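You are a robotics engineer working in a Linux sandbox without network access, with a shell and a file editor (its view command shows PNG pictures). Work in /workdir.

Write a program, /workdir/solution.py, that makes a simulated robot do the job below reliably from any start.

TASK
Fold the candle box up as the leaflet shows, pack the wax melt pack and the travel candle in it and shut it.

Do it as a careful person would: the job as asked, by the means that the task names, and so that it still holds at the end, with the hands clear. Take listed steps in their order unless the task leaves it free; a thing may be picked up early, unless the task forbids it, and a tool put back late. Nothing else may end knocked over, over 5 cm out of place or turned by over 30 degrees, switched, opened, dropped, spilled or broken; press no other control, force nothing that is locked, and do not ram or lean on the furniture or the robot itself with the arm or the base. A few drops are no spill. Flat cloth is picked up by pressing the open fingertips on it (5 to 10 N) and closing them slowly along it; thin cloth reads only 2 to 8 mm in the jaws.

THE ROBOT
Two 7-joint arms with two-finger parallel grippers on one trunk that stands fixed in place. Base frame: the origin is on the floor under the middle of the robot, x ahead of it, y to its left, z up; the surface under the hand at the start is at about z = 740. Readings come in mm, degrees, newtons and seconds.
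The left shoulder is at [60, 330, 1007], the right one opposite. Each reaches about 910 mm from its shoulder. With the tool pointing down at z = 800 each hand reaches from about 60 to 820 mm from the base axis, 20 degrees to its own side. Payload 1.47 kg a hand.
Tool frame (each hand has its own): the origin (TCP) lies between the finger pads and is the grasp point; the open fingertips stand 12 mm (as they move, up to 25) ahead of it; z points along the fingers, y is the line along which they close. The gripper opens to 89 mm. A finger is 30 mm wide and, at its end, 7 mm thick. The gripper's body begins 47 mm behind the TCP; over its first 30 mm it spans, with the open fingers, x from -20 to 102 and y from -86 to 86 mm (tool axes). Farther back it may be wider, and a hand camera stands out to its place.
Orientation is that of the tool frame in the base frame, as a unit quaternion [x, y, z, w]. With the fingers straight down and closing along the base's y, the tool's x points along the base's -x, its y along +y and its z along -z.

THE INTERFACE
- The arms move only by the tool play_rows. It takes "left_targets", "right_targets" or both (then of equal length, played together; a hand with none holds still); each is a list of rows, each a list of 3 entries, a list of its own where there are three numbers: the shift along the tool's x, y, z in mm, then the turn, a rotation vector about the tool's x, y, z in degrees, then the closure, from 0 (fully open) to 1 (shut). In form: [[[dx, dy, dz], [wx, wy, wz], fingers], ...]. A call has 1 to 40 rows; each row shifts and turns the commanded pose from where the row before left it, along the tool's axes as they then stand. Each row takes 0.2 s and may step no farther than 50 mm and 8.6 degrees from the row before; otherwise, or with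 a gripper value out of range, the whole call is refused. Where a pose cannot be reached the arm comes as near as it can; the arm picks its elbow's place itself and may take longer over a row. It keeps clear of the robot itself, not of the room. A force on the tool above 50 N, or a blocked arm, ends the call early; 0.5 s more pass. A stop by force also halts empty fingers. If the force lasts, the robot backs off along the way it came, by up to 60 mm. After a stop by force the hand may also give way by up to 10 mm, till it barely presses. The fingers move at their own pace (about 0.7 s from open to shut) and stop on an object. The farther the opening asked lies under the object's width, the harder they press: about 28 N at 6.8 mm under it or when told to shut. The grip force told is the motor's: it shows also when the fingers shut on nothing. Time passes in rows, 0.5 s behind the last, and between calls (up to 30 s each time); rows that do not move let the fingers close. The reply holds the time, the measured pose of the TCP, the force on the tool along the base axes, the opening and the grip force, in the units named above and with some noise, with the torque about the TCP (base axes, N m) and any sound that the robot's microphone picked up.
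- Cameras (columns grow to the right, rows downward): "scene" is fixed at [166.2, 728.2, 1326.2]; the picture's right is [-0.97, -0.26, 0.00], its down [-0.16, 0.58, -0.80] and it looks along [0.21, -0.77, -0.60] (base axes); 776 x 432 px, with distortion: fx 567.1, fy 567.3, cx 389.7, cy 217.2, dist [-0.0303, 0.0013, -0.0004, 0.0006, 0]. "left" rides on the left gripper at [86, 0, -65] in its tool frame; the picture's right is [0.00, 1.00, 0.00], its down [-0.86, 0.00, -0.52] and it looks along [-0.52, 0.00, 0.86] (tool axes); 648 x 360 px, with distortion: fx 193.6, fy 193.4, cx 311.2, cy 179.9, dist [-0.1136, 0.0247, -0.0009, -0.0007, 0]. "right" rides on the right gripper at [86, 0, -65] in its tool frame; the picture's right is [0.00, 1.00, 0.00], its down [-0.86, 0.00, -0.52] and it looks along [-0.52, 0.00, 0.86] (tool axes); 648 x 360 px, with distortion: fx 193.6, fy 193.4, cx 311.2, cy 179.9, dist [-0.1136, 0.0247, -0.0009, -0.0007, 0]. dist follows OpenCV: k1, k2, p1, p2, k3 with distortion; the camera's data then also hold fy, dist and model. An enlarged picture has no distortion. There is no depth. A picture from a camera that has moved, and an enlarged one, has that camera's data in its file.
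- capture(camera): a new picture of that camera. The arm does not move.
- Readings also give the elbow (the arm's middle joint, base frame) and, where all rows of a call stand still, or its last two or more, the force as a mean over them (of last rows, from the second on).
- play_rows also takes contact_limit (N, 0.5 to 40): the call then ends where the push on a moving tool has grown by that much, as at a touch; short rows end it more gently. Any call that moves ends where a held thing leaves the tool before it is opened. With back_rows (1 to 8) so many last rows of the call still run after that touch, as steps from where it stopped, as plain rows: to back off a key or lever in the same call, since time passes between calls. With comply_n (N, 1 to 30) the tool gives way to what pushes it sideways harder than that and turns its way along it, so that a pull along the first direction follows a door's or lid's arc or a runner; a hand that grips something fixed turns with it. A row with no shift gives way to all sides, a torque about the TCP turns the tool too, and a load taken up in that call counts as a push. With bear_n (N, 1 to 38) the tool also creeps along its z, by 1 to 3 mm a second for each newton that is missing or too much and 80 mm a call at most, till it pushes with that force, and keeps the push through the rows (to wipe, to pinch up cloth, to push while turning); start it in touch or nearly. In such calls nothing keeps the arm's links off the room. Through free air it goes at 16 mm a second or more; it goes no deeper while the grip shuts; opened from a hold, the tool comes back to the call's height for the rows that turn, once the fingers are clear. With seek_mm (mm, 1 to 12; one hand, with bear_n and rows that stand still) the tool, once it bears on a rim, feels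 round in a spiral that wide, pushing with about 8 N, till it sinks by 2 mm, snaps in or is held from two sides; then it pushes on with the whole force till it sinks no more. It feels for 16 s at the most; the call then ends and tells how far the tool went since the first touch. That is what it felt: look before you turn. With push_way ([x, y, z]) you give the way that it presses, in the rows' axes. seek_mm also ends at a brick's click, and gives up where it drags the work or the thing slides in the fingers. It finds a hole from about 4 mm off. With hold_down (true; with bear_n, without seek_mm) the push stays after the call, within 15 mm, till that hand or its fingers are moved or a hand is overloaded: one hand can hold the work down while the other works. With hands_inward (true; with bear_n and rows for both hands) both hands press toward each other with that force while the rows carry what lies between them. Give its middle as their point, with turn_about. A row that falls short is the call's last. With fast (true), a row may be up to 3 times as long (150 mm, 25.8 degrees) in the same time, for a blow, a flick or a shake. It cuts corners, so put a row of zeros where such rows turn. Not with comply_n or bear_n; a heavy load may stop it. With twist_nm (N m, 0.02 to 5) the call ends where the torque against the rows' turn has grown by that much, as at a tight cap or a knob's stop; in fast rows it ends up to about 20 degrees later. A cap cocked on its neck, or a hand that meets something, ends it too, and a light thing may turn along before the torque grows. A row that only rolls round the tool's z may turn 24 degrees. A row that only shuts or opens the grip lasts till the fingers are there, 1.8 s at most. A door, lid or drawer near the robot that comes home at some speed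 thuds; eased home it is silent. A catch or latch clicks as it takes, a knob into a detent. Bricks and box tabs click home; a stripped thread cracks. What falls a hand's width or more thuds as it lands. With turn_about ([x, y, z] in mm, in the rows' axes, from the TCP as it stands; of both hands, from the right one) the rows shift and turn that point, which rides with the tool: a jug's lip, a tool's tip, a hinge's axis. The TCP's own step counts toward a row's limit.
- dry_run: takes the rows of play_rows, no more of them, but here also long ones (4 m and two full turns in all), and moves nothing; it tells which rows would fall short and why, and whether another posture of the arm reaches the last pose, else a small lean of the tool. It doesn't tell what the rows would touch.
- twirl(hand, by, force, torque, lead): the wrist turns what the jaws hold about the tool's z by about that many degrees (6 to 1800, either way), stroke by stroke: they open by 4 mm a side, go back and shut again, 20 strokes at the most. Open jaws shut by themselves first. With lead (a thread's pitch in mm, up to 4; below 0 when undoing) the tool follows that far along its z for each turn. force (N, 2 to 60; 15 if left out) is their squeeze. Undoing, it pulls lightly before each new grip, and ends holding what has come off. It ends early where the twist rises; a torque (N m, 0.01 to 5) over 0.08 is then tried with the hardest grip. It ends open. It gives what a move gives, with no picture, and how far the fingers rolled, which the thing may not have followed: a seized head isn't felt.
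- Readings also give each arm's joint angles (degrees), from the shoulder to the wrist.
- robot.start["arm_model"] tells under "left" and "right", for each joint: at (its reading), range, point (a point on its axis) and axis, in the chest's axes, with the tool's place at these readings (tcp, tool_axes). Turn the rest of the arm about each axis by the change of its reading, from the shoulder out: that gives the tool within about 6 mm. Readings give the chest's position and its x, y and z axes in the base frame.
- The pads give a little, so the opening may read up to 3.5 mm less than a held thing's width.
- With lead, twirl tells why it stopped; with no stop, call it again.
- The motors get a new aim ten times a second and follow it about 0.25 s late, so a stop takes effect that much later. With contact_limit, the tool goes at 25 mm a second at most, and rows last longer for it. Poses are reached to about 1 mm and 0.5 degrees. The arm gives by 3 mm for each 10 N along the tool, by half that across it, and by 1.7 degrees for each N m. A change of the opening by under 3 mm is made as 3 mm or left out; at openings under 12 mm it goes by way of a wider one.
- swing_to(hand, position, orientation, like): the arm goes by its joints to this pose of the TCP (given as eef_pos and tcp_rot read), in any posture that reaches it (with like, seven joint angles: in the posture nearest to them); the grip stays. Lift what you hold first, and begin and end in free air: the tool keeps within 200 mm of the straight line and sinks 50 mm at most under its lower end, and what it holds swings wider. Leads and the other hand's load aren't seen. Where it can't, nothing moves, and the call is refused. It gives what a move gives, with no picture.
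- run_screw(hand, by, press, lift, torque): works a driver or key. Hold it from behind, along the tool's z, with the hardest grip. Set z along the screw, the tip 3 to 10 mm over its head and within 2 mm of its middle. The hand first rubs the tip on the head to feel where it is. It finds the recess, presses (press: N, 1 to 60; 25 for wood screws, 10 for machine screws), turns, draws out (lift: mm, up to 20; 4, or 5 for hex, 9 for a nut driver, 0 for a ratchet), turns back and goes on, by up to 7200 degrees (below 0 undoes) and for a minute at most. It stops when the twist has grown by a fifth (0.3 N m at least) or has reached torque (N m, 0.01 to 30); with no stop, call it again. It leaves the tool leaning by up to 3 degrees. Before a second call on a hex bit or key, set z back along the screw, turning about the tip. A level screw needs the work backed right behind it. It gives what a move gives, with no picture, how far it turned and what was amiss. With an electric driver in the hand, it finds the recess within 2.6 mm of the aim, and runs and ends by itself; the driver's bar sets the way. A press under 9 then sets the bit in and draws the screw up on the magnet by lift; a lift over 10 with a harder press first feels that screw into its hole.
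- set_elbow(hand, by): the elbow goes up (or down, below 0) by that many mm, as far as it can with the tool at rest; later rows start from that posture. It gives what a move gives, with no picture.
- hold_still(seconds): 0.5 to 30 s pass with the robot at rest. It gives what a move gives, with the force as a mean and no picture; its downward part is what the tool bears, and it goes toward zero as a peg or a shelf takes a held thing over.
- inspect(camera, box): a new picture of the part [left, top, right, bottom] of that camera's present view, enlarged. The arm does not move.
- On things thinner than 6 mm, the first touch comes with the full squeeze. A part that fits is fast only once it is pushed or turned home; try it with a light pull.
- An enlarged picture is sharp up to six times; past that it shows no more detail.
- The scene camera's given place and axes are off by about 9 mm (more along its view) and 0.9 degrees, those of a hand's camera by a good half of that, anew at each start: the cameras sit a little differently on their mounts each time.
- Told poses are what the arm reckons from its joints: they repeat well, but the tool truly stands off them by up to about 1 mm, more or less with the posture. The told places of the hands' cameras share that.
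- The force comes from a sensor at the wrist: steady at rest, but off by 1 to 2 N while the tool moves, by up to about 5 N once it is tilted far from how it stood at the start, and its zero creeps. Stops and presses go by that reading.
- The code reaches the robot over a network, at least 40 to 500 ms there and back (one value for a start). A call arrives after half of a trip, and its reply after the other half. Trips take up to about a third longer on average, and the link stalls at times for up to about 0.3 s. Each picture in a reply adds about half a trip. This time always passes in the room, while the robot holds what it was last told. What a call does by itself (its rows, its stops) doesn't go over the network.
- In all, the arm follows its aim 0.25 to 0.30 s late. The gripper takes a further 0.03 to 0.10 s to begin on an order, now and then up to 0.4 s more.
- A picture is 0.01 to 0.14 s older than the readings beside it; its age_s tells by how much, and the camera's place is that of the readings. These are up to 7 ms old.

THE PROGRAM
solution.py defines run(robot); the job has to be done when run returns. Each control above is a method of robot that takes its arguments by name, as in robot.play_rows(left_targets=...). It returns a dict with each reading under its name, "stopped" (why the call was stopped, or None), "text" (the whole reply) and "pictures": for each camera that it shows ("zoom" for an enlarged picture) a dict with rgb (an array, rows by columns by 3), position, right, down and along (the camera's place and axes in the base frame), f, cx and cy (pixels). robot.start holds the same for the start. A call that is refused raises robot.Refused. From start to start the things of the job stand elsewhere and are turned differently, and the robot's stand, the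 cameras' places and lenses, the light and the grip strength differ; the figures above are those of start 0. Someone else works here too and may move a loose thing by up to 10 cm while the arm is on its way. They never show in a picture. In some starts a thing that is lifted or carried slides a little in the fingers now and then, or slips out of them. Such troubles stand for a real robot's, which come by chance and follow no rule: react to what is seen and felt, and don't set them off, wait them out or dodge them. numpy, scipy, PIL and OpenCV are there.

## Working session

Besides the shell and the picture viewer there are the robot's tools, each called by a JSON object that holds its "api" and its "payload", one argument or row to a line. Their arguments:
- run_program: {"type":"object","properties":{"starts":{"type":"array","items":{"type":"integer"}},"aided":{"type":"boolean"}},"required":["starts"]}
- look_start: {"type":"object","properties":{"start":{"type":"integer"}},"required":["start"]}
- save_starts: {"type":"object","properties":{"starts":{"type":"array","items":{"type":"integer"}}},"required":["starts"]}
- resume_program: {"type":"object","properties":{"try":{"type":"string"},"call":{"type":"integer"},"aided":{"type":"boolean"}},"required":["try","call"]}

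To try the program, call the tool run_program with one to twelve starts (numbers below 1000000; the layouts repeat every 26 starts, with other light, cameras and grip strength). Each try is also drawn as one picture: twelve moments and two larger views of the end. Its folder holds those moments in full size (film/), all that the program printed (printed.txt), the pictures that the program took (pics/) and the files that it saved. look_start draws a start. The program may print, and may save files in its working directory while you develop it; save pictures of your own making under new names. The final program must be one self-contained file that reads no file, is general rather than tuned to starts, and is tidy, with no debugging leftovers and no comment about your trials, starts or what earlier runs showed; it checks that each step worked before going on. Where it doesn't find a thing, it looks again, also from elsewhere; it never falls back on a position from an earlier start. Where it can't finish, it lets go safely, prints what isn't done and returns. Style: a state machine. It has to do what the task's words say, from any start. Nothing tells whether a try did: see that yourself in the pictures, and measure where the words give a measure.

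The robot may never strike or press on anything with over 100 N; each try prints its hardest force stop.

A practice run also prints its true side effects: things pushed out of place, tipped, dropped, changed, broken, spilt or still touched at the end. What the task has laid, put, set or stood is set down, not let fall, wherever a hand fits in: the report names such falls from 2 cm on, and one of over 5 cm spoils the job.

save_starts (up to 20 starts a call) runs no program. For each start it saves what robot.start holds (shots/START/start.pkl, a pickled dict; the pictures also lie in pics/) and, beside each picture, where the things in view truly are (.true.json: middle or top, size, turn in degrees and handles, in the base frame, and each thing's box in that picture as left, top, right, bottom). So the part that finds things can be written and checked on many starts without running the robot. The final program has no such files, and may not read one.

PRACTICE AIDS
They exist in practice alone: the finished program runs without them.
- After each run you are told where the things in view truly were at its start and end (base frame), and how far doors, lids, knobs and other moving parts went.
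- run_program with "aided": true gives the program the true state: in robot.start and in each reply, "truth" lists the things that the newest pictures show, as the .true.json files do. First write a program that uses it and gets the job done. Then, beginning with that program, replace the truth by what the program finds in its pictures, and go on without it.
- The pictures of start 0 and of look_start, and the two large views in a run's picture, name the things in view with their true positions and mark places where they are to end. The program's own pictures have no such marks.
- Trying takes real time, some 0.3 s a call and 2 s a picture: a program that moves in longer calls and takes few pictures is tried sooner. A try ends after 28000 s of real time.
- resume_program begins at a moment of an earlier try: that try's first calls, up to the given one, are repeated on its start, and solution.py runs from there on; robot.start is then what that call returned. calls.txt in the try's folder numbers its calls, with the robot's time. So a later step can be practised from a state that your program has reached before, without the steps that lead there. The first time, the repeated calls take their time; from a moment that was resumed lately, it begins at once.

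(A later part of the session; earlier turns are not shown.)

```bash
cd /workdir; sed -n 300,326p src/p2_vision.py; cat src/dev_tail.py; grep -n "def tool" -A14 src/p1_base.py; grep -n "def frame" -A8 src/p1_base.py; grep -n "def tip_depth" -A6 src/p1_base.py;  grep -n "def gripper_balls" -B22 -A16 src/p1_base.py
```

```text
            rows = view.outline(solids)
            if len(rows) < 10:
                continue
            pixels, normals = view.trace(corners, rows), rows[:, 3:]
            moved = [view.trace(other, rows) for other in nudged]
            for camera, i in product(cameras, range(6)):
                camera.error[i] += 0.1
                moved.append(view.trace(corners, rows))
                camera.error[i] -= 0.1
            slopes = (((np.array(moved) - pixels) * normals).sum(axis=2) / (normals ** 2).sum(axis=1)).T / 0.1
            offsets, telling = view.edges(pixels, normals, span)
            found = np.isfinite(offsets)
            offsets = np.where(found, offsets, 0)
            weights = found / (1 + (offsets / (span / 3.5)) ** 2) ** 2 / 1.5 ** 2
            normal_matrix += slopes.T @ (slopes * weights[:, None])
            pull += slopes.T @ (weights * offsets)
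            agreement.append(((found & telling & (np.abs(offsets) < 1.8)).sum(), telling.sum()))
        covariance = np.linalg.inv(normal_matrix)
        change = covariance @ pull
        for key, value in zip(keys, change):
            box[key] += value
        for camera, value in zip(cameras, change[len(keys):].reshape(-1, 6)):
            camera.error += value
    return Fit(box, np.array(agreement).reshape(-1, 2), dict(zip(keys, np.sqrt(np.diag(covariance)))))


def attitude(place):


# ============================================================================ DEV HARNESS
import pickle, time, os, traceback
np.set_printoptions(precision=1, suppress=True, linewidth=250)
SHORT = {'left side':'LS','right side':'RS','left front ear':'LFE','right front ear':'RFE','left back ear':'LBE','right back ear':'RBE','front wall':'FW','wall top':'WT','inner wall':'IW','back wall':'BW','lid':'LID','left lid wing':'LW','right lid wing':'RW','lid flap':'FL'}
def hinge_of(name, m):
    near, far = ('right', 'left') if m > 0 else ('left', 'right')
    n = name.replace(near, 'near').replace(far, 'far').replace(' side', '').replace('lid wing', 'wing').replace('lid flap', 'flap')
    return {'front wall': 'front', 'wall top': 'top', 'inner wall': 'inner', 'back wall': 'back'}.get(n, n)
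_fit_box = fit_box; FITS = []
def fit_box(*a, **k):
    FITS.append(_fit_box(*a, **k)); return FITS[-1]
class Dev(Job):
    last = property(lambda s: max(FITS, key=lambda f: np.divide(*f.agreement.sum(axis=0) + (0, 30))))
    TRUTH = False; STOP = None
    def __init__(s, robot):
        s.lines = []; s.n = 0; s.truth = {}; s.shown = {}; s.state = '-'; s.t0 = time.time(); s.shots = []; s.nlook = 0
        for t in robot.start.get('truth') or []: s.truth[t['name']] = t
        Job.__init__(s, robot)
    def log(s, *a):
        s.lines.append(re.sub(r'\. ', ' ', re.sub(r'\[ +', '[', re.sub(r' +', ' ', ' '.join(str(x) for x in a)))).replace('.]', ']'))
        open('log.txt', 'w').write('\n'.join(s.lines) + '\n')
    def call(s, control, **k):
        s.n += 1
        q0 = s.readings.get(str(k.get('hand')) + '_joint angles')
        try: r = Job.call(s, control, **k)
        except Failed as e: s.log('#%d' % s.n, control, 'REFUSED', e); s.n -= 1; raise
        s.cur = {t['name']: t for t in r.get('truth') or []}; s.truth.update(s.cur)
        if control == 'capture':
            s.shots.append({a: b for a, b in s.readings.items() if a not in ('pictures', 'arm_model')} | {'picture': r['pictures'][k['camera']], 'camera': k['camera']})
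            return r
        out = []
        for name, v in s.cur.items():
            if 'now' in v and name[11:] in SHORT:
                key = SHORT[name[11:]]
                if abs(v['now'] - s.shown.get(key, 0)) >= 1.5: out.append('%s=%.0f' % (key, v['now'])); s.shown[key] = v['now']
        fs = bs = ''
        for name in ('yellow t-shirt', 'towel', 'box leaflet', 'wax melt pack', 'travel candle'):
            if name in s.cur:
                c = vec(*s.cur[name]['centre'])
                if np.abs(c - s.shown.setdefault('_' + name, c)).max() > 3: out.append('%s%s' % (name[-6:], c.round().astype(int))); s.shown['_' + name] = c
        tee = s.cur.get('yellow t-shirt')
        if tee and 'own_corners' in tee:
            c = np.array(tee['own_corners'], float); c0 = s.shown.setdefault('_c0', c); d = np.linalg.norm(c - c0, axis=1)
            if np.abs(d - s.shown.setdefault('_cd', d)).max() > 5: out.append('tee%s' % d.round().astype(int)); s.shown['_cd'] = d
        if 'mirror' in s.box:
            b = s.cur.get('candle box')
            if b:
                v = np.r_[s.to_box(vec(*b['centre'])) - (0, 0, 1.3), (b['yaw'] - s.box['yaw'] + 180) % 360 - 180, b['tilt']]
                if np.abs(v).max() > 1.6: bs = 'box%s' % v.round().astype(int)
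            for h in (s.front, s.rear):
                if np.linalg.norm(h.force) > 1.5: fs += ' %s%s@%s' % ('F' if h is s.front else 'K', s.push(h), s.tip(h).round().astype(int))
                if 1 < h.width < 12 or (h.width > 12 and h.read('gripper_force') > 3): fs += ' w%.1f' % h.width
        for h in s.hands:
            mg = np.minimum(h.joints - h.chain.low, h.chain.high - h.joints)
            if (mg.min() < 8 or abs(h.joints[5]) < 15) and (h.name + '_targets' in k): fs += ' %sq%s' % (h.name[0], h.joints.round().astype(int))
        extra = [l[:330 if 'short' in l else 130] for l in r['text'].split('\n') if any(w in l for w in ('leant', 'sound', 'heard', 'click', 'short', 'stopped', 'itself'))]
        if any('short' in e for e in extra): extra.append('qL%s qR%s' % (s.left.joints, s.right.joints))
        h = s.right
        if control != 'hold_still' and ('right_targets' in k or k.get('hand') == 'right'):
            _, _, P, A = h.chain.forward(h.joints); m = -P[3, 1] + 85 * abs(A[3, 1]) + 55 - h.chain.side_room
            if m > 15 or any('leant' in e for e in extra): extra.append('WALL+%.0f %s' % (m, h.joints.round()))
        if control == 'swing_to' and (r['stopped'] or np.abs(vec(*k['like']) - r[k['hand'] + '_joint angles']).max() > 12): extra.append('%s -> %s at %s' % (q0, vec(*k['like']), r[k['hand'] + '_joint angles']))
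        who = ''.join('F' if h is s.front else 'K' for h in s.hands if h.name + '_targets' in k or k.get('hand') == h.name)
        what = {'play_rows': 'bear' if 'bear_n' in k else '', 'hold_still': 'wait', 'swing_to': 'swing'}[control]
        line = [f for f in traceback.extract_stack() if f.name in STATES or f.name in ('fold_side', 'fold_ears', 'pack', 'stow', 'lift_far_edge', 'let_go', 'press_tabs_home')]
        s.log('#%d t%.0f' % (s.n, r['t']), 'L%d' % line[-1].lineno if line else '', who + what, fs, ' '.join(out), bs, '; '.join(extra))
        return r
    def true_box(s):
        t = s.truth; c = t.get('candle box')
        if not c: return None
        b = dict(s.box); m = b.get('mirror', 1)
        for name, v in t.items():
            if 'now' in v and name[11:] in SHORT: b[hinge_of(name[11:], m)] = v['now']
        yaw, o = c['yaw'], vec(*c['centre'][:2]); P, Q = [(0, 0)], [o]
        L = {'left side': (-69, 0), 'right side': (69, 0), 'front wall': (0, -64), 'back wall': (0, 64)}
        if abs(b['back']) < 4 and abs(b['lid']) < 4: L.update({'lid': (0, 103), 'lid flap': (0, 221)})
        for k, p in L.items():
            if 'candle box ' + k in s.fresh: P.append(p); Q.append(s.fresh['candle box ' + k]['pivot'][:2])
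        b['rise'] = 0.
        if s.state == 'crease_near_side' and c['tilt'] > 0:
            b['rise'] = float(np.degrees(np.arcsin((c['centre'][2] - 741.3) / 69))); b['near'] = 0.
        P, Q = np.array(P, float), np.array(Q, float); P[:, 0] = m * 69 + (P[:, 0] - m * 69) * cosd(b['rise'])
        if len(P) >= 4:
            H = (P - P.mean(0)).T @ (Q - Q.mean(0)); yaw = np.degrees(np.arctan2(H[0, 1] - H[1, 0], H[0, 0] + H[1, 1]))
        o = Q.mean(0) - turn(UP, yaw)[:2, :2] @ P.mean(0)
        b.update(x=o[0], y=o[1], yaw=yaw); return b
    def look(s, *hands):
        s.shots = []; before = dict(s.box); views = Job.look(s, *hands); s.fresh = {}
        for shot in s.shots: s.fresh.update({t['name']: t for t in shot.get('truth') or []})
        s.nlook += 1
        pickle.dump(dict(shots=s.shots, state=s.state, box=before, loose=getattr(s, 'loose', None), forms=list(getattr(s, 'forms', ())), true=s.true_box(), truth=s.truth, call=s.n,
                         cams={h.name: (c.error.copy(), c.white) for h, c in s.cameras.items()}), open('look_%03d.pkl' % s.nlook, 'wb'))
        return views
    def compare(s, tag, keys=()):
        t = s.true_box()
        if t is None: return s.log(tag, vec(s.box['x'], s.box['y'], s.box['yaw']), {k: round(s.box[k]) for k in keys})
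        d = box_axes(s.box).T @ (s.box['x'] - t['x'], s.box['y'] - t['y'], 0)
        s.log(tag, vec(d[0], d[1], (s.box['yaw'] - t['yaw'] + 180) % 360 - 180), ' '.join('%s %.0f/%.0f' % (k, s.box[k], t[k]) for k in keys))
    def locate(s, *forms, **loose):
        s.loose = loose; s.forms = forms; FITS.clear()
        if not s.TRUTH:
            try: views = Job.locate(s, *forms, **loose)
            except Failed: s.log('  loc%d %.2f' % (s.nlook, np.divide(*s.last.agreement.sum(0)))); raise
            finally: s.loose = None
            s.compare('  loc%d %.2f' % (s.nlook, np.divide(*s.last.agreement.sum(0))), [*loose, *(k for k in ('near wing', 'flap', 'inner') if forms and k in forms[0])]); return views
        prior = dict(s.box); s.step_back, keep = (lambda: (_ for _ in ()).throw(Failed('unsure'))), s.step_back
        got = []; s.look = lambda *h: got.append(Dev.look(s, *h)) or got[-1]
        try: Job.locate(s, *forms, **loose); s.compare('  shadow%d' % s.nlook, loose)
        except Failed: s.log('  shadow%d unsure' % s.nlook)
        del s.look, s.step_back; s.loose = None
        t = s.true_box(); s.box = prior; s.box.update({k: t[k] for k in ('x', 'y', 'yaw', *loose, *(forms[0] if forms else ()))})
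        return got[-1]
    def calibrate(s, views):
        ok = Job.calibrate(s, views); s.compare('calib %s' % ok); s.log(*(c.error for c in s.cameras.values()))
        tp = pickle.load(open('/workdir/dev/trueposes.pkl', 'rb')); s.layout = min(range(26), key=lambda n: np.linalg.norm(np.subtract(tp[n][0][:2], (s.box['x'], s.box['y']))) + abs((tp[n][1] - s.box['yaw'] + 180) % 360 - 180)); s.log('layout', s.layout); return ok
    def seek(s, item, *hands):
        Job.seek(s, item, *hands); p = s.places[item.name]; t = s.truth.get(item.name)
        if t: s.log('  seek%d' % s.nlook, item.name[:3], s.to_box(vec(*t['centre'])), 'tilt %s' % t.get('tilt'), 'err', placed(item, p, np.zeros(3)) - t['centre'], vec((p['yaw'] - t['yaw'] + 90) % 180 - 90, p['roll'], p['pitch']))
    def play(s, paths, **o):
        drops = CONFIG.get('drops'); item = (s.unpacked() or [None])[0]; hand = list(paths)[0]
        if drops and item and s.state.startswith('pack') and len(s.handled) and s.handled[-1] == item.name and s.handled.count(item.name) == 1 and not o and len(paths) == 1:
            ways = paths[hand]; a, b = s.to_box((hand.aim if len(ways) == 1 else ways[-2]).position), s.to_box(ways[-1].position)
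            if a[0] < -95 and b[0] > -40 and abs(hand.width - item.width) < 3:
                x = drops[item is CANDLE]; x = x if np.isscalar(x) else np.random.default_rng(int(abs(s.box['x'] * 1000))).uniform(*x)
                share = min((x - a[0]) / (b[0] - a[0]), .99); mid = divide(hand.aim if len(ways) == 1 else ways[-2], ways[-1], 100)[int(share * 100)]
                s.log('DROP', item.name, round(x)); paths = {hand: [*ways[:-1], mid, ways[-1]._replace(closure=closure(item.width + 8))]}
        return Job.play(s, paths, **o)
    def save(s):
        pickle.dump(dict(box=s.box, items=s.places, packed=s.packed, edge=s.edge, snag=s.snag, cloths=s.cloths, region=s.region, room=s.right.chain.side_room, model={k: s.robot.start.get(k) for k in ('arm_model',)},
                         cams={h.name: (c.error, c.white) for h, c in s.cameras.items()}, joints={h.name: h.joints for h in s.hands}, aims={h.name: tuple(h.aim) for h in s.hands}, state=s.state, n=s.n, truth=s.truth, shown=s.shown), open('state_%03d.pkl' % s.n, 'wb'))
    def restore(s, d):
        s.box, s.edge, s.cloths, s.region, s.right.chain.side_room, s.n = d['box'], d['edge'], d.get('cloths') or (d['middle'] - 262, d['middle'] + 262), d['region'], d['room'], d['n']
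        s.box.setdefault('pitch', 0.); s.snag = d.get('snag')
        s.places, s.packed = d['items'], d.get('packed', {'pack_candle': [WAX.name], 'tuck_wings': [WAX.name, CANDLE.name]}.get(d['state'], []))
        s.places = {k: {**LEVEL, **v} for k, v in s.places.items()}; s.packed = s.packed if isinstance(s.packed, dict) else {k: -X for k in s.packed}
        s.front, s.rear = s.hands[::s.box['mirror']]; s.truth = d['truth'] | s.truth; s.shown = d['shown']; s.saved = d['cams']
        if not CONFIG.get('foreign'):
            for h in s.hands: h.aim = Way(*d['aims'][h.name])
    def view(s, hand, picture):
        if hand not in s.cameras and hasattr(s, 'saved'):
            c = s.cameras[hand] = Camera(picture); c.error, c.white = s.saved[hand.name]
        return Job.view(s, hand, picture)
STATES = [k for k, f in vars(Job).items() if callable(f) and f.__code__.co_argcount == 1 and k not in ('run', 'packing_step', 'free_place', 'in_the_way', 'press_tabs_home', 'unpacked', 'flap_hangs_out')]
def wrap(name):
    def f(s):
        if s.STOP == name: s.log('STOP'); s.state = name; s.save(); return 'done'
        s.state = name; s.log('==', name, '#%d t%.0f real%.0f' % (s.n, s.readings['t'], time.time() - s.t0), '' if s.snag is None else s.snag); s.save()
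        fault = CONFIG.get('inject', {}).get(getattr(s, 'layout', None))
        if fault == 'flap_out' and name == 'tuck_flap' and not hasattr(s, 'faulted'):
            s.faulted = True; at = lambda z: s.way((0, -33, z), tool(180), 0); s.script = []
            s.move(s.front, at(130), at(95)); s.move(s.front, at(52), step=4); s.wait(5); s.rise(130, s.front); return 'check_lid'
        try: return getattr(Job, name)(s)
        except Failed as e: s.log('FAILED', e); raise
    return f
for _k in STATES: setattr(Dev, _k, wrap(_k))
def run(robot):
    Dev.TRUTH, Dev.STOP, Dev.TRIES = CONFIG.get('truth', False), CONFIG.get('stop'), CONFIG.get('tries', 3)
    state = 'survey'
    if 'resume' in CONFIG:
        d = pickle.load(open(CONFIG['resume'], 'rb')); robot.start.update(d['model']); state = CONFIG.get('state', d['state'])
    s = Dev(robot); s.log('wall clock', time.strftime('%H:%M:%S', time.gmtime()))
    if 'resume' in CONFIG: s.restore(d)
    try: s.run(state)
    except Exception: s.log(traceback.format_exc()); raise
    finally: s.log('end real%.0f' % (time.time() - s.t0), time.strftime('%H:%M:%S', time.gmtime()), 'edge', s.edge, s.cloths, {k: round(v) for k, v in s.shown.items() if k[0] != '_'})
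88:def tool(camera, lean=0.0, toward=0.0):
89-    """Fingers down, the camera at one azimuth, the wrist leant toward another."""
90-    upright = frame(-UP, vec(cosd(camera), sind(camera), 0))
91-    return turn((-sind(toward), cosd(toward), 0), lean) @ upright
92-
93-
94-def tip_depth(width):
95-    """How far the fingertips stand ahead of the TCP at this opening."""
96-    return np.sqrt(55.0 ** 2 - (width / 2 - 8.9) ** 2) - 29.8
97-
98-
99-FINGER_EDGE = (-PAD_HALF_WIDTH, 0, tip_depth(0))    # the shut fingertips' edge away from the camera
100-
101-
102-def closure(width):
55:def frame(z, x):
56-    z = unit(z)
57-    x = unit(x - z * (x @ z))
58-    return np.column_stack([x, np.cross(z, x), z])
59-
60-
61-def cuboid(low, high):
62-    return np.array(list(product(*zip(low, high))), float)
63-
94:def tip_depth(width):
95-    """How far the fingertips stand ahead of the TCP at this opening."""
96-    return np.sqrt(55.0 ** 2 - (width / 2 - 8.9) ** 2) - 29.8
97-
98-
99-FINGER_EDGE = (-PAD_HALF_WIDTH, 0, tip_depth(0))    # the shut fingertips' edge away from the camera
100-
99-FINGER_EDGE = (-PAD_HALF_WIDTH, 0, tip_depth(0))    # the shut fingertips' edge away from the camera
100-
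101-
102-def closure(width):
103-    return float(np.clip(1 - width / OPEN, 0, 1))
104-
105-
106-def divide(start, end, count):
107-    """So many even steps from one waypoint to the next."""
108-    spin = np.radians(rotation_between(start.axes, end.axes))
109-    return [Way(start.position + share * (end.position - start.position),
110-                start.axes @ cv2.Rodrigues(share * spin)[0], end.closure)
111-            for share in np.arange(1, count + 1) / count]
112-
113-
114-def steps_needed(start, end, step):
115-    shift = np.linalg.norm(end.position - start.position)
116-    spin = rotation_between(start.axes, end.axes)
117-    most = 23.0 if shift < 0.01 and np.linalg.norm(spin[:2]) < 0.01 else 8.0
118-    return int(np.ceil(max(shift / step, np.linalg.norm(spin) / most, 0.5) - 1e-6))
119-
120-
121:def gripper_balls(position, axes):
122-    return np.c_[position + GRIPPER_BALLS[:, :3] @ axes.T, GRIPPER_BALLS[:, 3]]
123-
124-
125-def crowding(balls, others):
126-    """Grows as two sets of balls overlap; each is given moment by moment, or once if it is at rest."""
127-    if balls.ndim == others.ndim == 3:
128-        balls, others = balls[:len(others)], others[:len(balls)]
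129-    ours, theirs = balls[..., :, None, :], others[..., None, :, :]
130-    overlap = ours[..., 3] + theirs[..., 3] - np.linalg.norm(ours[..., :3] - theirs[..., :3], axis=-1)
131-    return ((np.maximum(0, overlap.max(axis=(0, 2))) / 13) ** 4).sum()
132-
133-
134-class Chain:
135-    """An arm's kinematics, for choosing postures that later rows can follow."""
136-
137-    def __init__(self, start, name):
```

```bash
cd /workdir; grep -n "def grasp_of" -A22 dev/good083/p3_job.py; grep -n "def pack(self" -A56 dev/good083/p3_job.py; grep -n "    def move" -B48 -A40 src/p1_base.py; cat src/fake.py
```

```text
654:    def grasp_of(self, item):
655-        """Where in the box frame an item was last seen, and where the camera of the hand that takes it points."""
656-        place = self.places[item.name]
657-        across = self.box["mirror"] * (place["yaw"] - self.box["yaw"]) + 90
658-        camera = item.camera + (across - item.camera + 90) % 180 - 90 if item is WAX else item.camera
659-        return self.to_box(vec(place["x"], place["y"], TABLE))[:2], camera
660-
661-    def free_place(self):
662-        """The nearest place at which the box leaves room to take the next item, or else to shut it."""
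663-        if not self.unpacked():
664-            return self.work_place(min(480, self.edge + 255), 130, 0)
665-        item, (right, left) = self.unpacked()[0], self.cloths
666-        if item.name not in self.places or np.abs(self.grasp_of(item)[0]).max() < FLOOR_X + 20:
667-            return self.box
668-        spot, camera = self.grasp_of(item)
669-        gripper = np.array([gripper_balls(*self.way((*spot, z), tool(camera), 80)[:2]) for z in (8, 35, 60)])
670-        card = np.vstack([point for solid in box_solids(self.box) for point in np.linspace(solid[1:], solid[:-1], 4)])
671-        shifts = [vec(x, y, 0) for x, y in product((0, -20, -40), range(-80, 81, 20)) if x == y == 0 or (
672-            self.box["x"] + x > self.edge + 90 and right + 180 < self.box["y"] + y < left - 150)]
673-        x, y, _ = min(shifts, key=lambda shift: np.linalg.norm(shift) / 100 + crowding(
674-            gripper, np.c_[card + shift, np.full(len(card), 5)]))
675-        return {"x": self.box["x"] + x, "y": self.box["y"] + y}
676-
720:    def pack(self, item):
721-        """Carries an item, low over the table and round the raised lid, to its slot."""
722-        firm, slack, low, carry = item.width - 4, item.width + 6, 8, 56
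723-
724-        def at(spot, height, camera, width):
725-            return self.way((*spot, height), tool(camera), width, (0, 0, tip_depth(item.width)))
726-
727-        def check_hold(trouble):
728-            self.require(abs(hand.width - item.width) < 2.5, f"the {item.name} {trouble}")
729-        if item.name not in self.places:
730-            self.seek(item)
731-        spot, camera = self.grasp_of(item)
732-        hand = self.rear if spot[1] > 0 else self.front
733-        self.approach({self.other(hand): self.aside(self.other(hand))})
734-        self.approach({hand: at(spot, 185, camera, 80)})
735-        self.locate()
736-        for height in (90, 45, 42):
737-            self.seek(item, hand)
738-            if self.in_the_way():
739-                self.rise(185, hand)
740-                return "make_room"
741-            before, (spot, camera) = spot, self.grasp_of(item)
742-            self.require(height == 90 or np.linalg.norm(spot - before) < 15, f"the {item.name} has moved")
743-            outside = np.abs(spot).max() > FLOOR_X
744-            wide = 80 if outside else item.width + 12
745-            self.move(hand, at(spot, height, camera, wide))
746-        self.move(hand, at(spot, low, camera, wide), contact_limit=8, step=5)
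747-        self.require(self.tip(hand)[2] < 20, f"a finger landed on the {item.name}")
748-        self.move(hand, *[at(spot, low, camera, firm)] * 4)
749-        self.move(hand, at(spot, carry, camera, firm), step=13)
750-        check_hold("is not in the fingers")
751-        start = hand.aim
752-        self.locate()
753-        route = [at(item.slot, carry, item.camera, firm)]
754-        if spot[1] > 50:
755-            route[:0] = [at((min(spot[0], -165), spot[1]), carry, camera, firm),
756-                         *(at(point, carry, item.camera, firm) for point in ((-155, 50), (-110, item.slot[1])))]
757-        self.move(hand, *route)
758-        check_hold("slipped out")
759-        self.move(hand, at(item.slot, low - 2, item.camera, firm), contact_limit=3, step=4)
760-        if self.tip(hand)[2] > 22:
761-            self.move(hand, *route[::-1], start)
762-            self.require(False, f"the {item.name} did not reach the box's floor")
763-        self.move(hand, *[hand.shifted(width=slack)] * 3)
764-        self.move(hand, at(item.slot, 70, item.camera, slack), step=20)
765-        self.move(hand, at(item.slot, 120, item.camera, OPEN))
766-        self.check_packed(item, hand)
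767-        self.rise(200, hand)
768-        self.packed.append(item.name)
769-        return "make_room" if self.in_the_way() else self.packing_step()
770-
771-    def check_packed(self, item, hand):
772-        place = find_item(item, self.look(hand), self.region, TABLE + 2 * HALF)
773-        self.require(place, f"the {item.name} is not to be seen in the box")
774-        self.places[item.name] = place
775-        reach = np.abs([self.to_box(corner) for corner in placed(item.shape, place)]).max(axis=0)
776-        self.require(reach[0] < FLOOR_X + 4 and reach[1] < FLOOR_Y + 4, f"the {item.name} is not in the box")
307-        for posture in chain.postures(ways[0]):
308-            rest = onward(posture)
309-            for end in (self.aloft(ways[0], other, 200), start._replace(axes=ways[0].axes)):
310-                backward, at_last = rows(posture, ways[0], end, 4)
311-                if chain.ends_a_swing(backward[-1]):
312-                    swinging = np.linspace(rising[-1], backward[-1], 10)
313-                    effort = 5 + np.abs(backward[-1] - rising[-1]).sum() / 300 + chain.swing_strain(swinging)
314-                    found.append(course(Swing(start, end, backward[-1]), [*rising, *swinging, *backward[::-1]],
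315-                                        at_first + at_last / 2 + effort, *rest))
316-        return found
317-
318-    def solids(self):
319-        """Convex hulls of the gripper's body and the forearm, which may hide things."""
320-        position, axes = self.position, self.axes
321-        links = [*self.chain.forward(self.joints)[2][3:6], position - 230 * axes[:, 2]]
322-        block = cuboid((-48,) * 3, (48,) * 3)
323-        return ([position + solid @ axes.T for solid in GRIPPER_SOLIDS]
324-                + [point + block for a, b in zip(links, links[1:]) for point in np.linspace(a, b, 5)])
325-
326-
327-# One step of a rehearsed state: each hand's waypoint, and the hands that approach theirs in it.
328-Moment = namedtuple("Moment", "ways approaching")
329-
330-
331-class Body:
332-    """Moves both hands through waypoints given in the base frame."""
333-
334-    def __init__(self, robot):
335-        self.robot = robot
336-        self.readings = dict(robot.start)
337-        self.left, self.right = self.hands = [Hand(n, self.readings) for n in ("left", "right")]
338-        self.script = []
339-
340-    def call(self, control, **arguments):
341-        try:
342-            reply = getattr(self.robot, control)(**arguments)
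343-        except self.robot.Refused as refusal:
344-            raise Failed(f"{control} was refused: {refusal}") from None
345-        self.readings.update(reply)
346-        return reply
347-
348-    def require(self, fine, trouble):
349-        if not fine:
350-            raise Failed(trouble)
351-
352-    def wait(self, seconds):
353-        self.call("hold_still", seconds=seconds)
354-
355:    def move(self, hand, *ways, **options):
356-        return self.play({hand: ways}, **options)
357-
358-    def play(self, paths, step=35.0, **options):
359-        """Plays equally long lists of waypoints together; returns the last reply."""
360-        hands, legs = list(paths), list(zip(*paths.values()))
361-        for _ in range(12):
362-            rows, last = [], [hand.aim for hand in hands]
363-            for leg in legs:
364-                count = max(steps_needed(a, b, step) for a, b in zip(last, leg))
365-                rows += zip(*(divide(a, b, count) for a, b in zip(last, leg)))
366-                last = leg
367-            reply, done = self.play_rows(hands, rows[:40], options)
368-            stop = reply["stopped"]
369-            if stop and "left the tool" in stop:
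370-                row = re.search(r"row (\d+)", stop)
371-                done = int(row.group(1)) - 1 if row else 0
372-            elif stop and "as was asked" in stop:
373-                return reply
374-            elif stop:
375-                raise Failed(stop)
376-            legs = rows[done:]
377-            if not legs:
378-                return reply
379-        raise Failed("the move was interrupted again and again")
380-
381-    def play_rows(self, hands, rows, options):
382-        """Returns the reply and how many rows ran: one that falls a little short ends the call."""
383-        targets = {}
384-        for hand, ways in zip(hands, zip(*rows)):
385-            targets[hand.name + "_targets"] = [
386-                [(a.axes.T @ (b.position - a.position)).tolist(),
387-                 rotation_between(a.axes, b.axes).tolist(), b.closure]
388-                for a, b in zip((hand.aim, *ways), ways)]
389-        reply = self.call("play_rows", **targets, **options)
390-        misses = re.findall(r"(\d+): .*?short by ([\d.]+) mm and ([\d.]+) degrees", reply["text"])
391-        for hand, way in zip(hands, rows[-1]):
392-            hand.aim = way
393-            if reply["stopped"] or misses:
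394-                hand.aim_where_it_is()
395-            elif "bear_n" in options:
"kinematic-only robot: checks reach, strain and code paths for the layouts"
import sys,pickle,json,glob,os
os.makedirs('/tmp/fake',exist_ok=True); os.chdir('/tmp/fake')
exec(open('/workdir/src/p1_base.py').read()+open('/workdir/src/p2_vision.py').read()+open('/workdir/src/p3_job.py').read())
import traceback
if os.environ.get('EXP'): exec(open(os.environ['EXP']).read())
OFF=len((open('/workdir/src/p1_base.py').read()+open('/workdir/src/p2_vision.py').read()).split('\n'))-1
np.set_printoptions(precision=0,suppress=True,linewidth=200)
tp=pickle.load(open('/workdir/dev/trueposes.pkl','rb'))
EDGE=[200,250,250,300,300,250,300,200,300,250,250,250,200,200,300,300,350,350,250,200,300,300,300,250,350,250]
class Fake:
    class Refused(Exception): pass
    def __init__(s,n):
        s.start=pickle.load(open(f'/workdir/shots/{n%26}/start.pkl','rb')); s.ch={h:Chain(s.start,h) for h in('left','right')}
        s.q={h:np.array(s.start[h+'_joint angles']) for h in s.ch}; s.w={h:88.8 for h in s.ch}; s.t=0; s.cmd={h:s.ch[h].forward(s.q[h])[:2] for h in s.ch}; s.rec=[]; s.bad=[]; s.costs=[]
    def reply(s,text=''):
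        r=dict(stopped=None,text=text+'click',t=s.t)
        for h in s.ch:
            p,R,_,_=s.ch[h].forward(s.q[h]); r[h+'_eef_pos']=p; r[h+'_tcp_rot']=Rotation.from_matrix(R).as_quat(); r[h+'_joint angles']=s.q[h]; r[h+'_grip_width']=s.w[h]; r[h+'_contact_force']=[0,0,0]
        return r
    def where(s):
        st=traceback.extract_stack(); f=[f for f in st if f.name in ST][-1]; g=[f for f in st if f.name in ST or f.name in ('fold_side','fold_ears','pack','stow','lift_far_edge')][-1]; return f.name,g.lineno-OFF
    def play_rows(s,**k):
        w=s.where(); n=max(len(k.get(h+'_targets',[])) for h in s.ch); assert n<=40
        for i in range(n):
            for h in s.ch:
                if h+'_targets' not in k: continue
                d,r,g=k[h+'_targets'][i]
                assert np.linalg.norm(d)<=50 and (np.linalg.norm(r)<=8.6 or np.linalg.norm(r[:2])<.02 and np.linalg.norm(d)<.02),(d,r)
                p,R=s.cmd[h]; s.cmd[h]=(p+R@d,R@Rotation.from_rotvec(r,degrees=True).as_matrix()); s.w[h]=88.8*(1-g)
                q=s.ch[h].solve(Way(*s.cmd[h],0),s.q[h])
                if q is None: s.bad.append((*w,h))
                else: s.q[h]=q
            s.rec.append((*w,s.q['left'].copy(),s.q['right'].copy(),s.w['left'],s.w['right']))
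        s.t+=.2*n+.8; return s.reply()
    def hold_still(s,seconds): s.t+=seconds+.3; return s.reply()
    def swing_to(s,hand,position,orientation,like):
        w=s.where(); q0=s.q[hand]
        for t in np.linspace(0,1,12)[1:]:
            s.q[hand]=q0+t*(np.array(like)-q0); s.rec.append((w[0],-w[1],s.q['left'].copy(),s.q['right'].copy(),s.w['left'],s.w['right']))
        s.q[hand]=np.array(like); s.cmd[hand]=(np.array(position),Rotation.from_quat(orientation).as_matrix()); s.t+=7; s.sw.append([f for f in traceback.extract_stack() if f.name in ST][-1].name+hand[0].upper()); return s.reply()
ST=[k for k,f in vars(Job).items() if callable(f) and f.__code__.co_argcount==1 and k not in('packing_step','free_place','in_the_way','press_tabs_home','unpacked')]+['lifted_draw']
import time
class J(Job):
    TRIES=2
    def __getattribute__(s,k): return (lambda:'done') if k==os.environ.get('STOP') else object.__getattribute__(s,k)
    def locate(s,*f,**k):
        if s.noise: s.box.update({key:s.box[key]+s.rng.normal(0,sd) for key,sd in(('x',1.5),('y',2),('yaw',.6))})
        if f:
            s.nc=getattr(s,'nc',0)+1; s.box.update([WALL_LOCKED,FLAP_OUTSIDE,WINGS_IN,{**FLAP_IN,'lid':85},{**FLAP_IN,'lid':92}][s.nc-1])
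        return []
    def check_packed(s,item,hand): p=s.to_base((*item.slot,0)); s.places[item.name].update(x=p[0],y=p[1],yaw=s.box['yaw'])
    def flap_hangs_out(s): return s.nc==2
    def look_for_snag(s): s.snag=None
    def look(s,*h): return []
    def require(s,*a): pass
    def push(s,h): return vec(0,0,-50)
    def feel(s,hand,way_at,depth,*a): s.move(hand,way_at(depth)); return depth
    def seek(s,*a): pass
    def survey(s):
        c,yaw=tp[s.n]; s.box.update(x=c[0],y=c[1],yaw=yaw); m=s.box['mirror']=1 if cosd(yaw)<0 else -1
        for sw in(175,270): s.spread_hands(c[0],c[1],sw)
        s.front,s.rear=s.hands[::m]; T={}
        for f in glob.glob(f'/workdir/shots/{s.n}/pics/*.true.json'):
            j=json.load(open(f))
            for t in (j if isinstance(j,list) else j.get('things',j.get('truth',[]))): T[t['name']]=t
        ry={0:86,17:86,22:86,11:36,20:36,9:T['wax melt pack']['centre'][1]+160}.get(s.n) or T['yellow t-shirt']['centre'][1]-350; mid=ry-24
        s.right.chain.side_room=s.robot.ch['right'].side_room=509-mid; s.edge=EDGE[s.n]; s.middle=mid; s.cloths=(mid-278,mid+272)
        if s.noise: s.cloths=(mid+s.rng.uniform(-306,-256),mid+s.rng.uniform(262,284)); s.right.chain.side_room=506-sum(s.cloths)/2; s.edge+=s.rng.uniform(-3,5)
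        for it in(WAX,CANDLE): t=T[it.name]; s.places[it.name]=dict(x=t['centre'][0],y=t['centre'][1],z=740,yaw=t['yaw'],roll=0,pitch=0)
        SN={2:(-35,211),25:(-69,211),4:(37,229),15:(55,-145),5:(-45,-145),3:(0,-140)}
        if s.n in SN: s.snag=s.to_base((*SN[s.n],0))
        elif s.n in(1,12,23): s.snag=vec(s.edge+136,mid+286,740)
        f=os.environ.get('FROM')
        if f:
            s.box.update(s.work_place(400,90,112),near=77,far=77); s.robot.rec.clear()
            if f.startswith(('pack','tuck')): s.box.update(s.work_place(440,130,95),back=46,flap=54,**WALL_LOCKED,**{'near wing':48,'far wing':48}); s.nc=1
            if f.startswith('tuck'): s.packed={WAX.name:X,CANDLE.name:-X}; s.box.update(s.free_place())
            if f=='crease_lid': s.nc=1
        return f or 'crease_near_side'
    def make_room(s):
        b=dict(s.box); r=Job.make_room(s)
        if s.unpacked(): print('room',s.n,len(s.packed),round(s.box['x']-b['x']),round(s.box['y']-b['y']))
        return r
    def take_course(s,hand,way,courses):
        if os.environ.get('V'): print(s.robot.where() if 0 else [f.lineno-OFF for f in traceback.extract_stack() if f.name in ST or f.name in('fold_side','fold_ears','pack')][-1],hand.name,way.position,*['\n    %.0f %s'%(c.cost,c.swing and c.swing.posture) for c in courses[:int(os.environ['V'])]])
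        s.robot.costs.append((s.robot.where()[0],hand.name[0].upper(),courses[0].cost,courses[0].swing is not None))
        Job.take_course(s,hand,way,courses)
def find_item(*a,**k): return None
Hand.width=property(lambda s: float(s.read('grip_width'))+(4 if 45<s.read('grip_width')<51 else 0))
for n in map(int,sys.argv[1:]):
    r=Fake(n); r.sw=[]; j=J(r); j.n=n%26; j.rng=np.random.default_rng(n); j.noise=n>=26; j.run()
    if os.environ.get('C'): print(n,' '.join('%s%s%.0f%s'%(c[0][0]+c[0].split('_')[-2][0] if '_' in c[0] else '',c[1],c[2],'*'*c[3]) for c in r.costs if c[0]!='survey'))
    pickle.dump(dict(costs=r.costs,rec=r.rec,bad=r.bad,sw=r.sw,t=r.t,middle=j.middle,mirror=j.box['mirror']),open(f'/tmp/fake/rec{n}.pkl','wb'))
```

```bash
cd /workdir; grep -n "^Item\|^WAX\|^CANDLE\|^LEVEL" -A3 src/p2_vision.py | head -40; grep -n "GRIPPER_BALLS =" -A6 src/p1_base.py; grep -n "GRIPPER_SOLIDS =" -A6 src/p1_base.py; sed -n 395,497p src/p1_base.py; sed -n 1,30p src/p2_vision.py
```

```text
91:Item = namedtuple("Item", "name colour shape label width slot camera")
92:WAX = Item("wax melt pack", "mint", prism(symmetric((25, -46), (25, 46)), 24) - 12 * UP, None, 50, (24, 5), -90)
93:CANDLE = Item("travel candle", "copper", rings((25, -14), (27, 9), (25.5, 14)), rings((23, 14)), 54, (-33, 5), 180)
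94:LEVEL = {"yaw": 0.0, "roll": 0.0, "pitch": 0.0}
95-
96-
97-def wall_form(front, top, inner, sides, ears):
73:GRIPPER_BALLS = np.array([(0, 0, -255, 50), (0, 0, -215, 50), (0, 0, -175, 50),
74-                          (-38, 0, -100, 32), (60, 0, -82, 28), (93, 0, -82, 30),
75-                          *((0, side * y, z, radius) for side in (1, -1) for y, z, radius in
76-                            ((22, -130, 42), (22, -75, 42), (62, -42, 26), (30, 0, 28)))], float)
77-# Balls round an arm, with more room: the link (upper arm, elbow, forearm, wrist), the percentage
78-# of its length, the offset to the arm's outer side and the radius.
79-ARM_BALLS = np.array([(0, 0, -85, 76), (0, 20, -85, 76), (0, 40, -85, 76), (0, 40, 0, 76), (0, 80, 0, 76),
70:GRIPPER_SOLIDS = [cuboid((-24, -56, z - 28), (36, 56, z)) for z in range(-44, -200, -28)] + [
71-    cuboid((30, -22, -104), (114, 22, -60)), cuboid((-58, -22, -124), (-24, 22, -76))]
72-# Balls round the gripper, with some room: x, y, z in the tool frame and the radius.
73-GRIPPER_BALLS = np.array([(0, 0, -255, 50), (0, 0, -215, 50), (0, 0, -175, 50),
74-                          (-38, 0, -100, 32), (60, 0, -82, 28), (93, 0, -82, 30),
75-                          *((0, side * y, z, radius) for side in (1, -1) for y, z, radius in
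76-                            ((22, -130, 42), (22, -75, 42), (62, -42, 26), (30, 0, 28)))], float)
            elif "bear_n" in options:
                hand.aim = way._replace(position=hand.position)
        if any(float(mm) > 4 or float(degrees) > 4 for _, mm, degrees in misses):
            raise Failed("a pose was out of reach")
        return reply, min([len(rows)] + [int(row) for row, _, _ in misses])

    def bear(self, hand, force, direction, seconds=2.0, stay=False, shift=(0, 0, 0)):
        """Pushes along a direction of the base frame; with stay, till the hand is next moved."""
        if force > 15 and -hand.force @ direction < 4:
            self.bear(hand, 8, direction, 1.0, stay)
        way = hand.aim.axes.T @ unit(direction)
        keep = {"hold_down": True} if stay else {}
        return self.move(hand, *[hand.shifted(shift)] * round(seconds / 0.2), step=3, bear_n=force,
                         push_way=way.tolist(), **keep)

    def rise(self, height, *hands):
        """Lifts hands straight up into free air, where aim and pose agree again."""
        self.play({hand: [hand.shifted(UP * max(0, TABLE + height - hand.aim.position[2]))] * 2
                   for hand in hands})
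        for hand in hands:
            if (np.linalg.norm(hand.position - hand.aim.position) > 1.5
                    or np.linalg.norm(rotation_between(hand.axes, hand.aim.axes)) > 1):
                hand.aim_where_it_is()

    def approach(self, hovers):
        """Takes hands to waypoints in free air, the farther one first, in postures fit for what is to follow."""
        ahead = self.moments_ahead(hovers)
        waiting = sorted(hovers, key=lambda hand: hovers[hand].position[0])
        while waiting:
            hand = waiting.pop()
            courses = self.best_courses(hand, ahead, bool(waiting))
            for other in waiting:
                self.give_way(other, courses[0].transit)
            self.take_course(hand, hovers[hand], courses)

    def other(self, hand):
        return self.right if hand is self.left else self.left

    def moments_ahead(self, hovers):
        """What the script expects from this approach on."""
        while self.script and not self.script[0].approaching:
            self.script.pop(0)
        self.script = self.script[1:]
        return [Moment({hand.name: hovers.get(hand, hand.aim) for hand in self.hands}, ()), *self.script]

    def courses_ahead(self, hand, other, ahead, may_swing):
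        """A hand's courses up to its next approach, past the other hand's gripper."""
        ahead = list(takewhile(lambda moment: hand.name not in moment.approaching, ahead))
        gripper = np.array([gripper_balls(*moment.ways[other.name][:2]) for moment in ahead])
        return [course._replace(cost=course.cost + crowding(course.limbs, gripper))
                for course in hand.courses([moment.ways[hand.name] for moment in ahead],
                                           other.position if may_swing else None)]

    def best_courses(self, hand, ahead, other_is_free):
        """A hand's courses that suit what lies ahead of both arms; best first."""
        other = self.other(hand)
        standing = other.chain.balls(other.joints)
        for may_swing in (False, True):
            theirs = self.courses_ahead(other, hand, ahead, may_swing and other_is_free)
            ours = self.courses_ahead(hand, other, ahead, may_swing)
            costs = [our.cost + (0 if other_is_free else crowding(our.transit, standing))
                     + min(their.cost + crowding(our.limbs, their.limbs) for their in theirs) for our in ours]
            if costs[0] < 12:
                break
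        return [ours[i]._replace(cost=costs[i]) for i in np.argsort(costs)]

    def effort(self, script):
        """The least cost of a script that begins with an approach of both hands."""
        return self.best_courses(self.right, [script[0]._replace(approaching=()), *script[1:]], True)[0].cost

    def give_way(self, hand, transit):
        """Moves a hand toward its own side till its arm is clear of the other's transit."""
        ways = [hand.shifted(distance * hand.chain.outward * Y) for distance in range(0, 301, 50)]
        for way, joints in zip(ways, hand.chain.follow(hand.joints, ways)[0]):
            if crowding(transit, hand.chain.balls(joints)) < 2:
                break
        if way is not ways[0]:
            courses = hand.courses([way], self.other(hand).position)
            self.take_course(hand, way, sorted(courses, key=lambda course: course.cost + crowding(
                transit, course.transit[-1]) + crowding(course.transit, transit[0])))

    def take_course(self, hand, way, courses):
        """Goes to a waypoint by the first of these courses for which the robot finds a way."""
        for course in courses:
            self.require(course.cost < courses[0].cost + 100, f"the {hand.name} arm found no safe way")
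            if course.swing is None or self.swing(hand, *course.swing):
                break
        self.move(hand, way, step=45.0)

    def swing(self, hand, start, end, posture):
        """Goes by rows to one waypoint and by the joints to another; tells whether the robot would."""
        if hand.aim is not start:
            self.move(hand, start, step=45.0)
            hand.aim = start
        try:
            self.call("swing_to", hand=hand.name, position=end.position.tolist(), like=posture.tolist(),
                      orientation=Rotation.from_matrix(end.axes).as_quat().tolist())
        except Failed:
            return False
        hand.aim = end
        self.require(np.linalg.norm(hand.position - end.position) < 5 and np.abs(hand.joints - posture).max() < 40,
                     "the arm did not reach its posture")
        return True


# ---------------------------------------------------------------------------- the things' shapes

HALF = 1.3                      # half the card's thickness; hinges lie this high
FLOOR_X, FLOOR_Y = 69.0, 64.0   # hinge lines round the floor
EAR_Y = 60.7
SIDE, WALL, WALL_TOP = 39.5, 39.0, 7.0
LID_X, LID, FLAP = 64.4, 118.0, 30.0
FRONT_MIDDLE = -60.5            # middle of the doubled front wall

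Panel = namedtuple("Panel", "name parent hinge outward outline")


def symmetric(*half):
    return [*half, *((-x, y) for x, y in reversed(half))]


def box_panels():
    """The flat blank's convex panels, parents first; each folds upward about its hinge."""
    panels = [
        Panel("floor", None, None, None, symmetric((69, -64), (69, 64))),
        Panel("front", "floor", (0, -64), -Y, symmetric((70.5, -103), (70.5, -64))),
        Panel("top", "front", (0, -103), -Y, symmetric((66, -110), (66, -103))),
        Panel("inner", "top", (0, -110), -Y, symmetric((63, -148), (66, -110))),
        Panel("back", "floor", (0, 64), Y, symmetric((70.5, 64), (70.5, 103))),
        Panel("lid", "back", (0, 103), Y, symmetric((64.4, 103), (64.4, 221))),
        Panel("flap", "lid", (0, 221), Y, symmetric((58.5, 221), (58.5, 236), (47.5, 251)))]
    wing = [(0, 6), (5, 8), (12, 12), (19, 20), (26, 30), (31, 40), (31, 98), (0, 109)]
    for side, s in (("near", 1), ("far", -1)):
```

```bash
cd /workdir; grep -l "left the tool\|slipped" runs/*/log.txt runs/*/printed.txt runs/*/calls.txt 2>/dev/null | head -40; grep -h "left the tool" runs/0[5-8]*/log.txt | cut -c1-260 | head -20; ls runs | tail -30 | tr '\n' ' '
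```

```text
runs/026_start8/log.txt
runs/030_start8/log.txt
runs/036_start8/log.txt
runs/042_start8/log.txt
runs/049_start8/log.txt
runs/053_start8/log.txt
runs/058_start2/log.txt
runs/059_start0/log.txt
runs/059_start3/log.txt
runs/061_start0/log.txt
runs/061_start8/log.txt
runs/062_start26/log.txt
runs/062_start33/log.txt
runs/062_start34/log.txt
runs/062_start42/log.txt
runs/062_start46/log.txt
runs/063_start39/log.txt
runs/063_start40/log.txt
runs/063_start50/log.txt
runs/065_start29/log.txt
runs/065_start31/log.txt
runs/065_start32/log.txt
runs/065_start35/log.txt
runs/065_start41/log.txt
runs/065_start44/log.txt
runs/065_start45/log.txt
runs/065_start47/log.txt
runs/065_start51/log.txt
runs/069_start52/log.txt
runs/069_start53/log.txt
runs/069_start62/log.txt
runs/069_start63/log.txt
runs/069_start64/log.txt
runs/069_start65/log.txt
runs/069_start72/log.txt
runs/071_start78/log.txt
runs/071_start80/log.txt
runs/071_start86/log.txt
runs/073_start167/log.txt
runs/074_start167/log.txt
#222 t513 L1270 FK F[-3.7 0.4 -1.4]@[76 -1 73] K[3.3 -0.6 0.6]@[-23 8 84] LID=44 RW=103 LW=103 box[1 -2 0 0 0] stopped in row 4 (right hand): the held thing left the tool; the commanded pose is now the measured one
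#224 t518 L1272 FK K[-0.9 -0.7 -1.3]@[-37 -6 62] LW=86 LID=64 RW=86 box[-3 -5 0 1 0] stopped in row 6 (right hand): the held thing left the tool; the commanded pose is now the measured one
#190 t370 L1326 Fswing BW=2 LID=-3 box[-8 -10 11 9 9] heard: thud; stopped (right hand): the held thing left the tool; the commanded pose is now the measured one
#283 t548 L1569 FK F[-4.8 0.6 -1.2]@[79 1 76] K[4.8 3.3 -1.1]@[-28 9 87] lq[2 -14 52 164 63 -2 -4] LID=42 RW=95 LW=83 box[1 -2 0 0 0] stopped in row 4 (right hand): the held thing left the tool; the commanded pose is now the measured one
#285 t552 L1571 FK K[0.4 1 -3.1]@[-29 -6 63] RW=86 LW=86 t pack[475 99 755] candle[419 98 757] box[0 -4 0 0 0] stopped in row 3 (right hand): the held thing left the tool; the commanded pose is now the measured one
#154 t302 L1019 F box[-7 -2 1 0 0] stopped in row 1 (right hand): the held thing left the tool; the commanded pose is now the measured one
#305 t569 L1582 FK F[-4.7 1.1 -2.3]@[80 1 77] K[4.9 3.4 -0.6]@[-28 10 86] lq[6 -13 48 164 66 -2 -8] LID=42 RW=93 LW=83 stopped in row 4 (right hand): the held thing left the tool; the commanded pose is now the measured one
#267 t618 L1582 FK F[-3.4 -0 -1.2]@[79 0 74] K[4.4 -0.3 0.7]@[-28 8 84] LID=44 RW=94 LW=81 box[1 -4 0 1 0] stopped in row 4 (right hand): the held thing left the tool; the commanded pose is now the measured one
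#287 t551 L1592 FK F[-3 0 -1.7]@[79 -4 70] K[4.2 -0.9 0.1]@[-28 5 83] LID=44 LW=76 box[1 -9 0 1 0] stopped in row 5 (right hand): the held thing left the tool; the commanded pose is now the measured one
#278 t509 L1592 FK F[-3.8 0.7 -2.2]@[79 -1 74] K[4 1.4 -0.5]@[-26 6 85] LID=43 RW=98 LW=84 candle[418 61 757] box[2 -4 0 1 0] stopped in row 4 (right hand): the held thing left the tool; the commanded pose is now the measured one
#269 t512 L1592 FK F[-2.5 -0.8 -1.2]@[80 -1 74] K[3.6 -0.1 1.1]@[-28 8 83] LID=44 RW=91 LW=80 t pack[466 -41 755] candle[411 -39 757] box[0 -5 0 1 0] stopped in row 4 (right hand): the held thing left the tool; the commanded pose is now the measured one
#276 t540 L1592 FK F[-3.6 -0 -1.6]@[79 -2 71] K[3.7 0.4 1.8]@[-27 6 80] LID=46 RW=92 box[0 -3 0 0 0] stopped in row 5 (right hand): the held thing left the tool; the commanded pose is now the measured one
#275 t584 L1592 KF F[-3.7 -0.9 -0.8]@[79 1 77] K[4.2 0.3 0.6]@[-28 9 85] LID=43 LW=93 RW=82 box[1 -3 0 -1 0] stopped in row 4 (left hand): the held thing left the tool; the commanded pose is now the measured one
#68 t118 L1232 K F[-5.1 4.8 -20.7]@[-87 -24 3] RS=74 stopped in row 13 (right hand): the held thing left the tool; the commanded pose is now the measured one
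#298 t665 L1637 FK F[-4.3 0.1 -2.5]@[78 -1 74] K[3.6 1 0.1]@[-28 8 83] LID=44 RW=95 box[1 -4 0 0 0] stopped in row 4 (right hand): the held thing left the tool; the commanded pose is now the measured one
#300 t566 L1637 FK F[-3.3 -0.1 -1.3]@[79 -1 74] K[3.8 0.8 0 ]@[-28 7 82] LID=46 RW=94 LW=82 box[0 -2 0 1 0] stopped in row 5 (right hand): the held thing left the tool; the commanded pose is now the measured one
#295 t627 L1643 FK F[-2.9 0 -1.2]@[80 -4 69] K[4.2 0.5 1.6]@[-27 3 82] lq[-43 -26 108 146 62 7 15] LID=46 RW=92 LW=82 t pack[462 -41 755] candle[405 -39 757] box[1 -5 0 1 0] stopped in row 6 (right hand): the held thing left the tool; the commanded pose is now
#310 t587 L1643 FK F[-4.3 -0.1 -1.8]@[78 0 76] K[3.7 -0.4 3.2]@[-28 9 84] lq[-24 -32 85 156 85 15 -12] LID=42 RW=92 box[-1 -3 0 0 0] stopped in row 4 (right hand): the held thing left the tool; the commanded pose is now the measured one
#224 t485 L1588 K t pack[595 -105 752] stopped in row 7 (right hand): the held thing left the tool; the commanded pose is now the measured one
#294 t590 L1643 FK F[-4.2 0.4 0.5]@[79 -1 72] K[3.9 0.9 0.4]@[-28 6 82] lq[-42 -26 107 146 60 7 16] LID=47 RW=93 LW=82 stopped in row 5 (right hand): the held thing left the tool; the commanded pose is now the measured one
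082_start336 082_start54 082_start56 082_start77 082_start80 082_start82 083_start225 083_start226 083_start227 083_start228 083_start229 083_start230 083_start231 083_start232 083_start234 083_start235 083_start237 083_start247 084_start0 084_start1 084_start10 084_start11 084_start13 084_start16 084_start20 084_start230 084_start6 084_start7 084_start8 084_start9 
```

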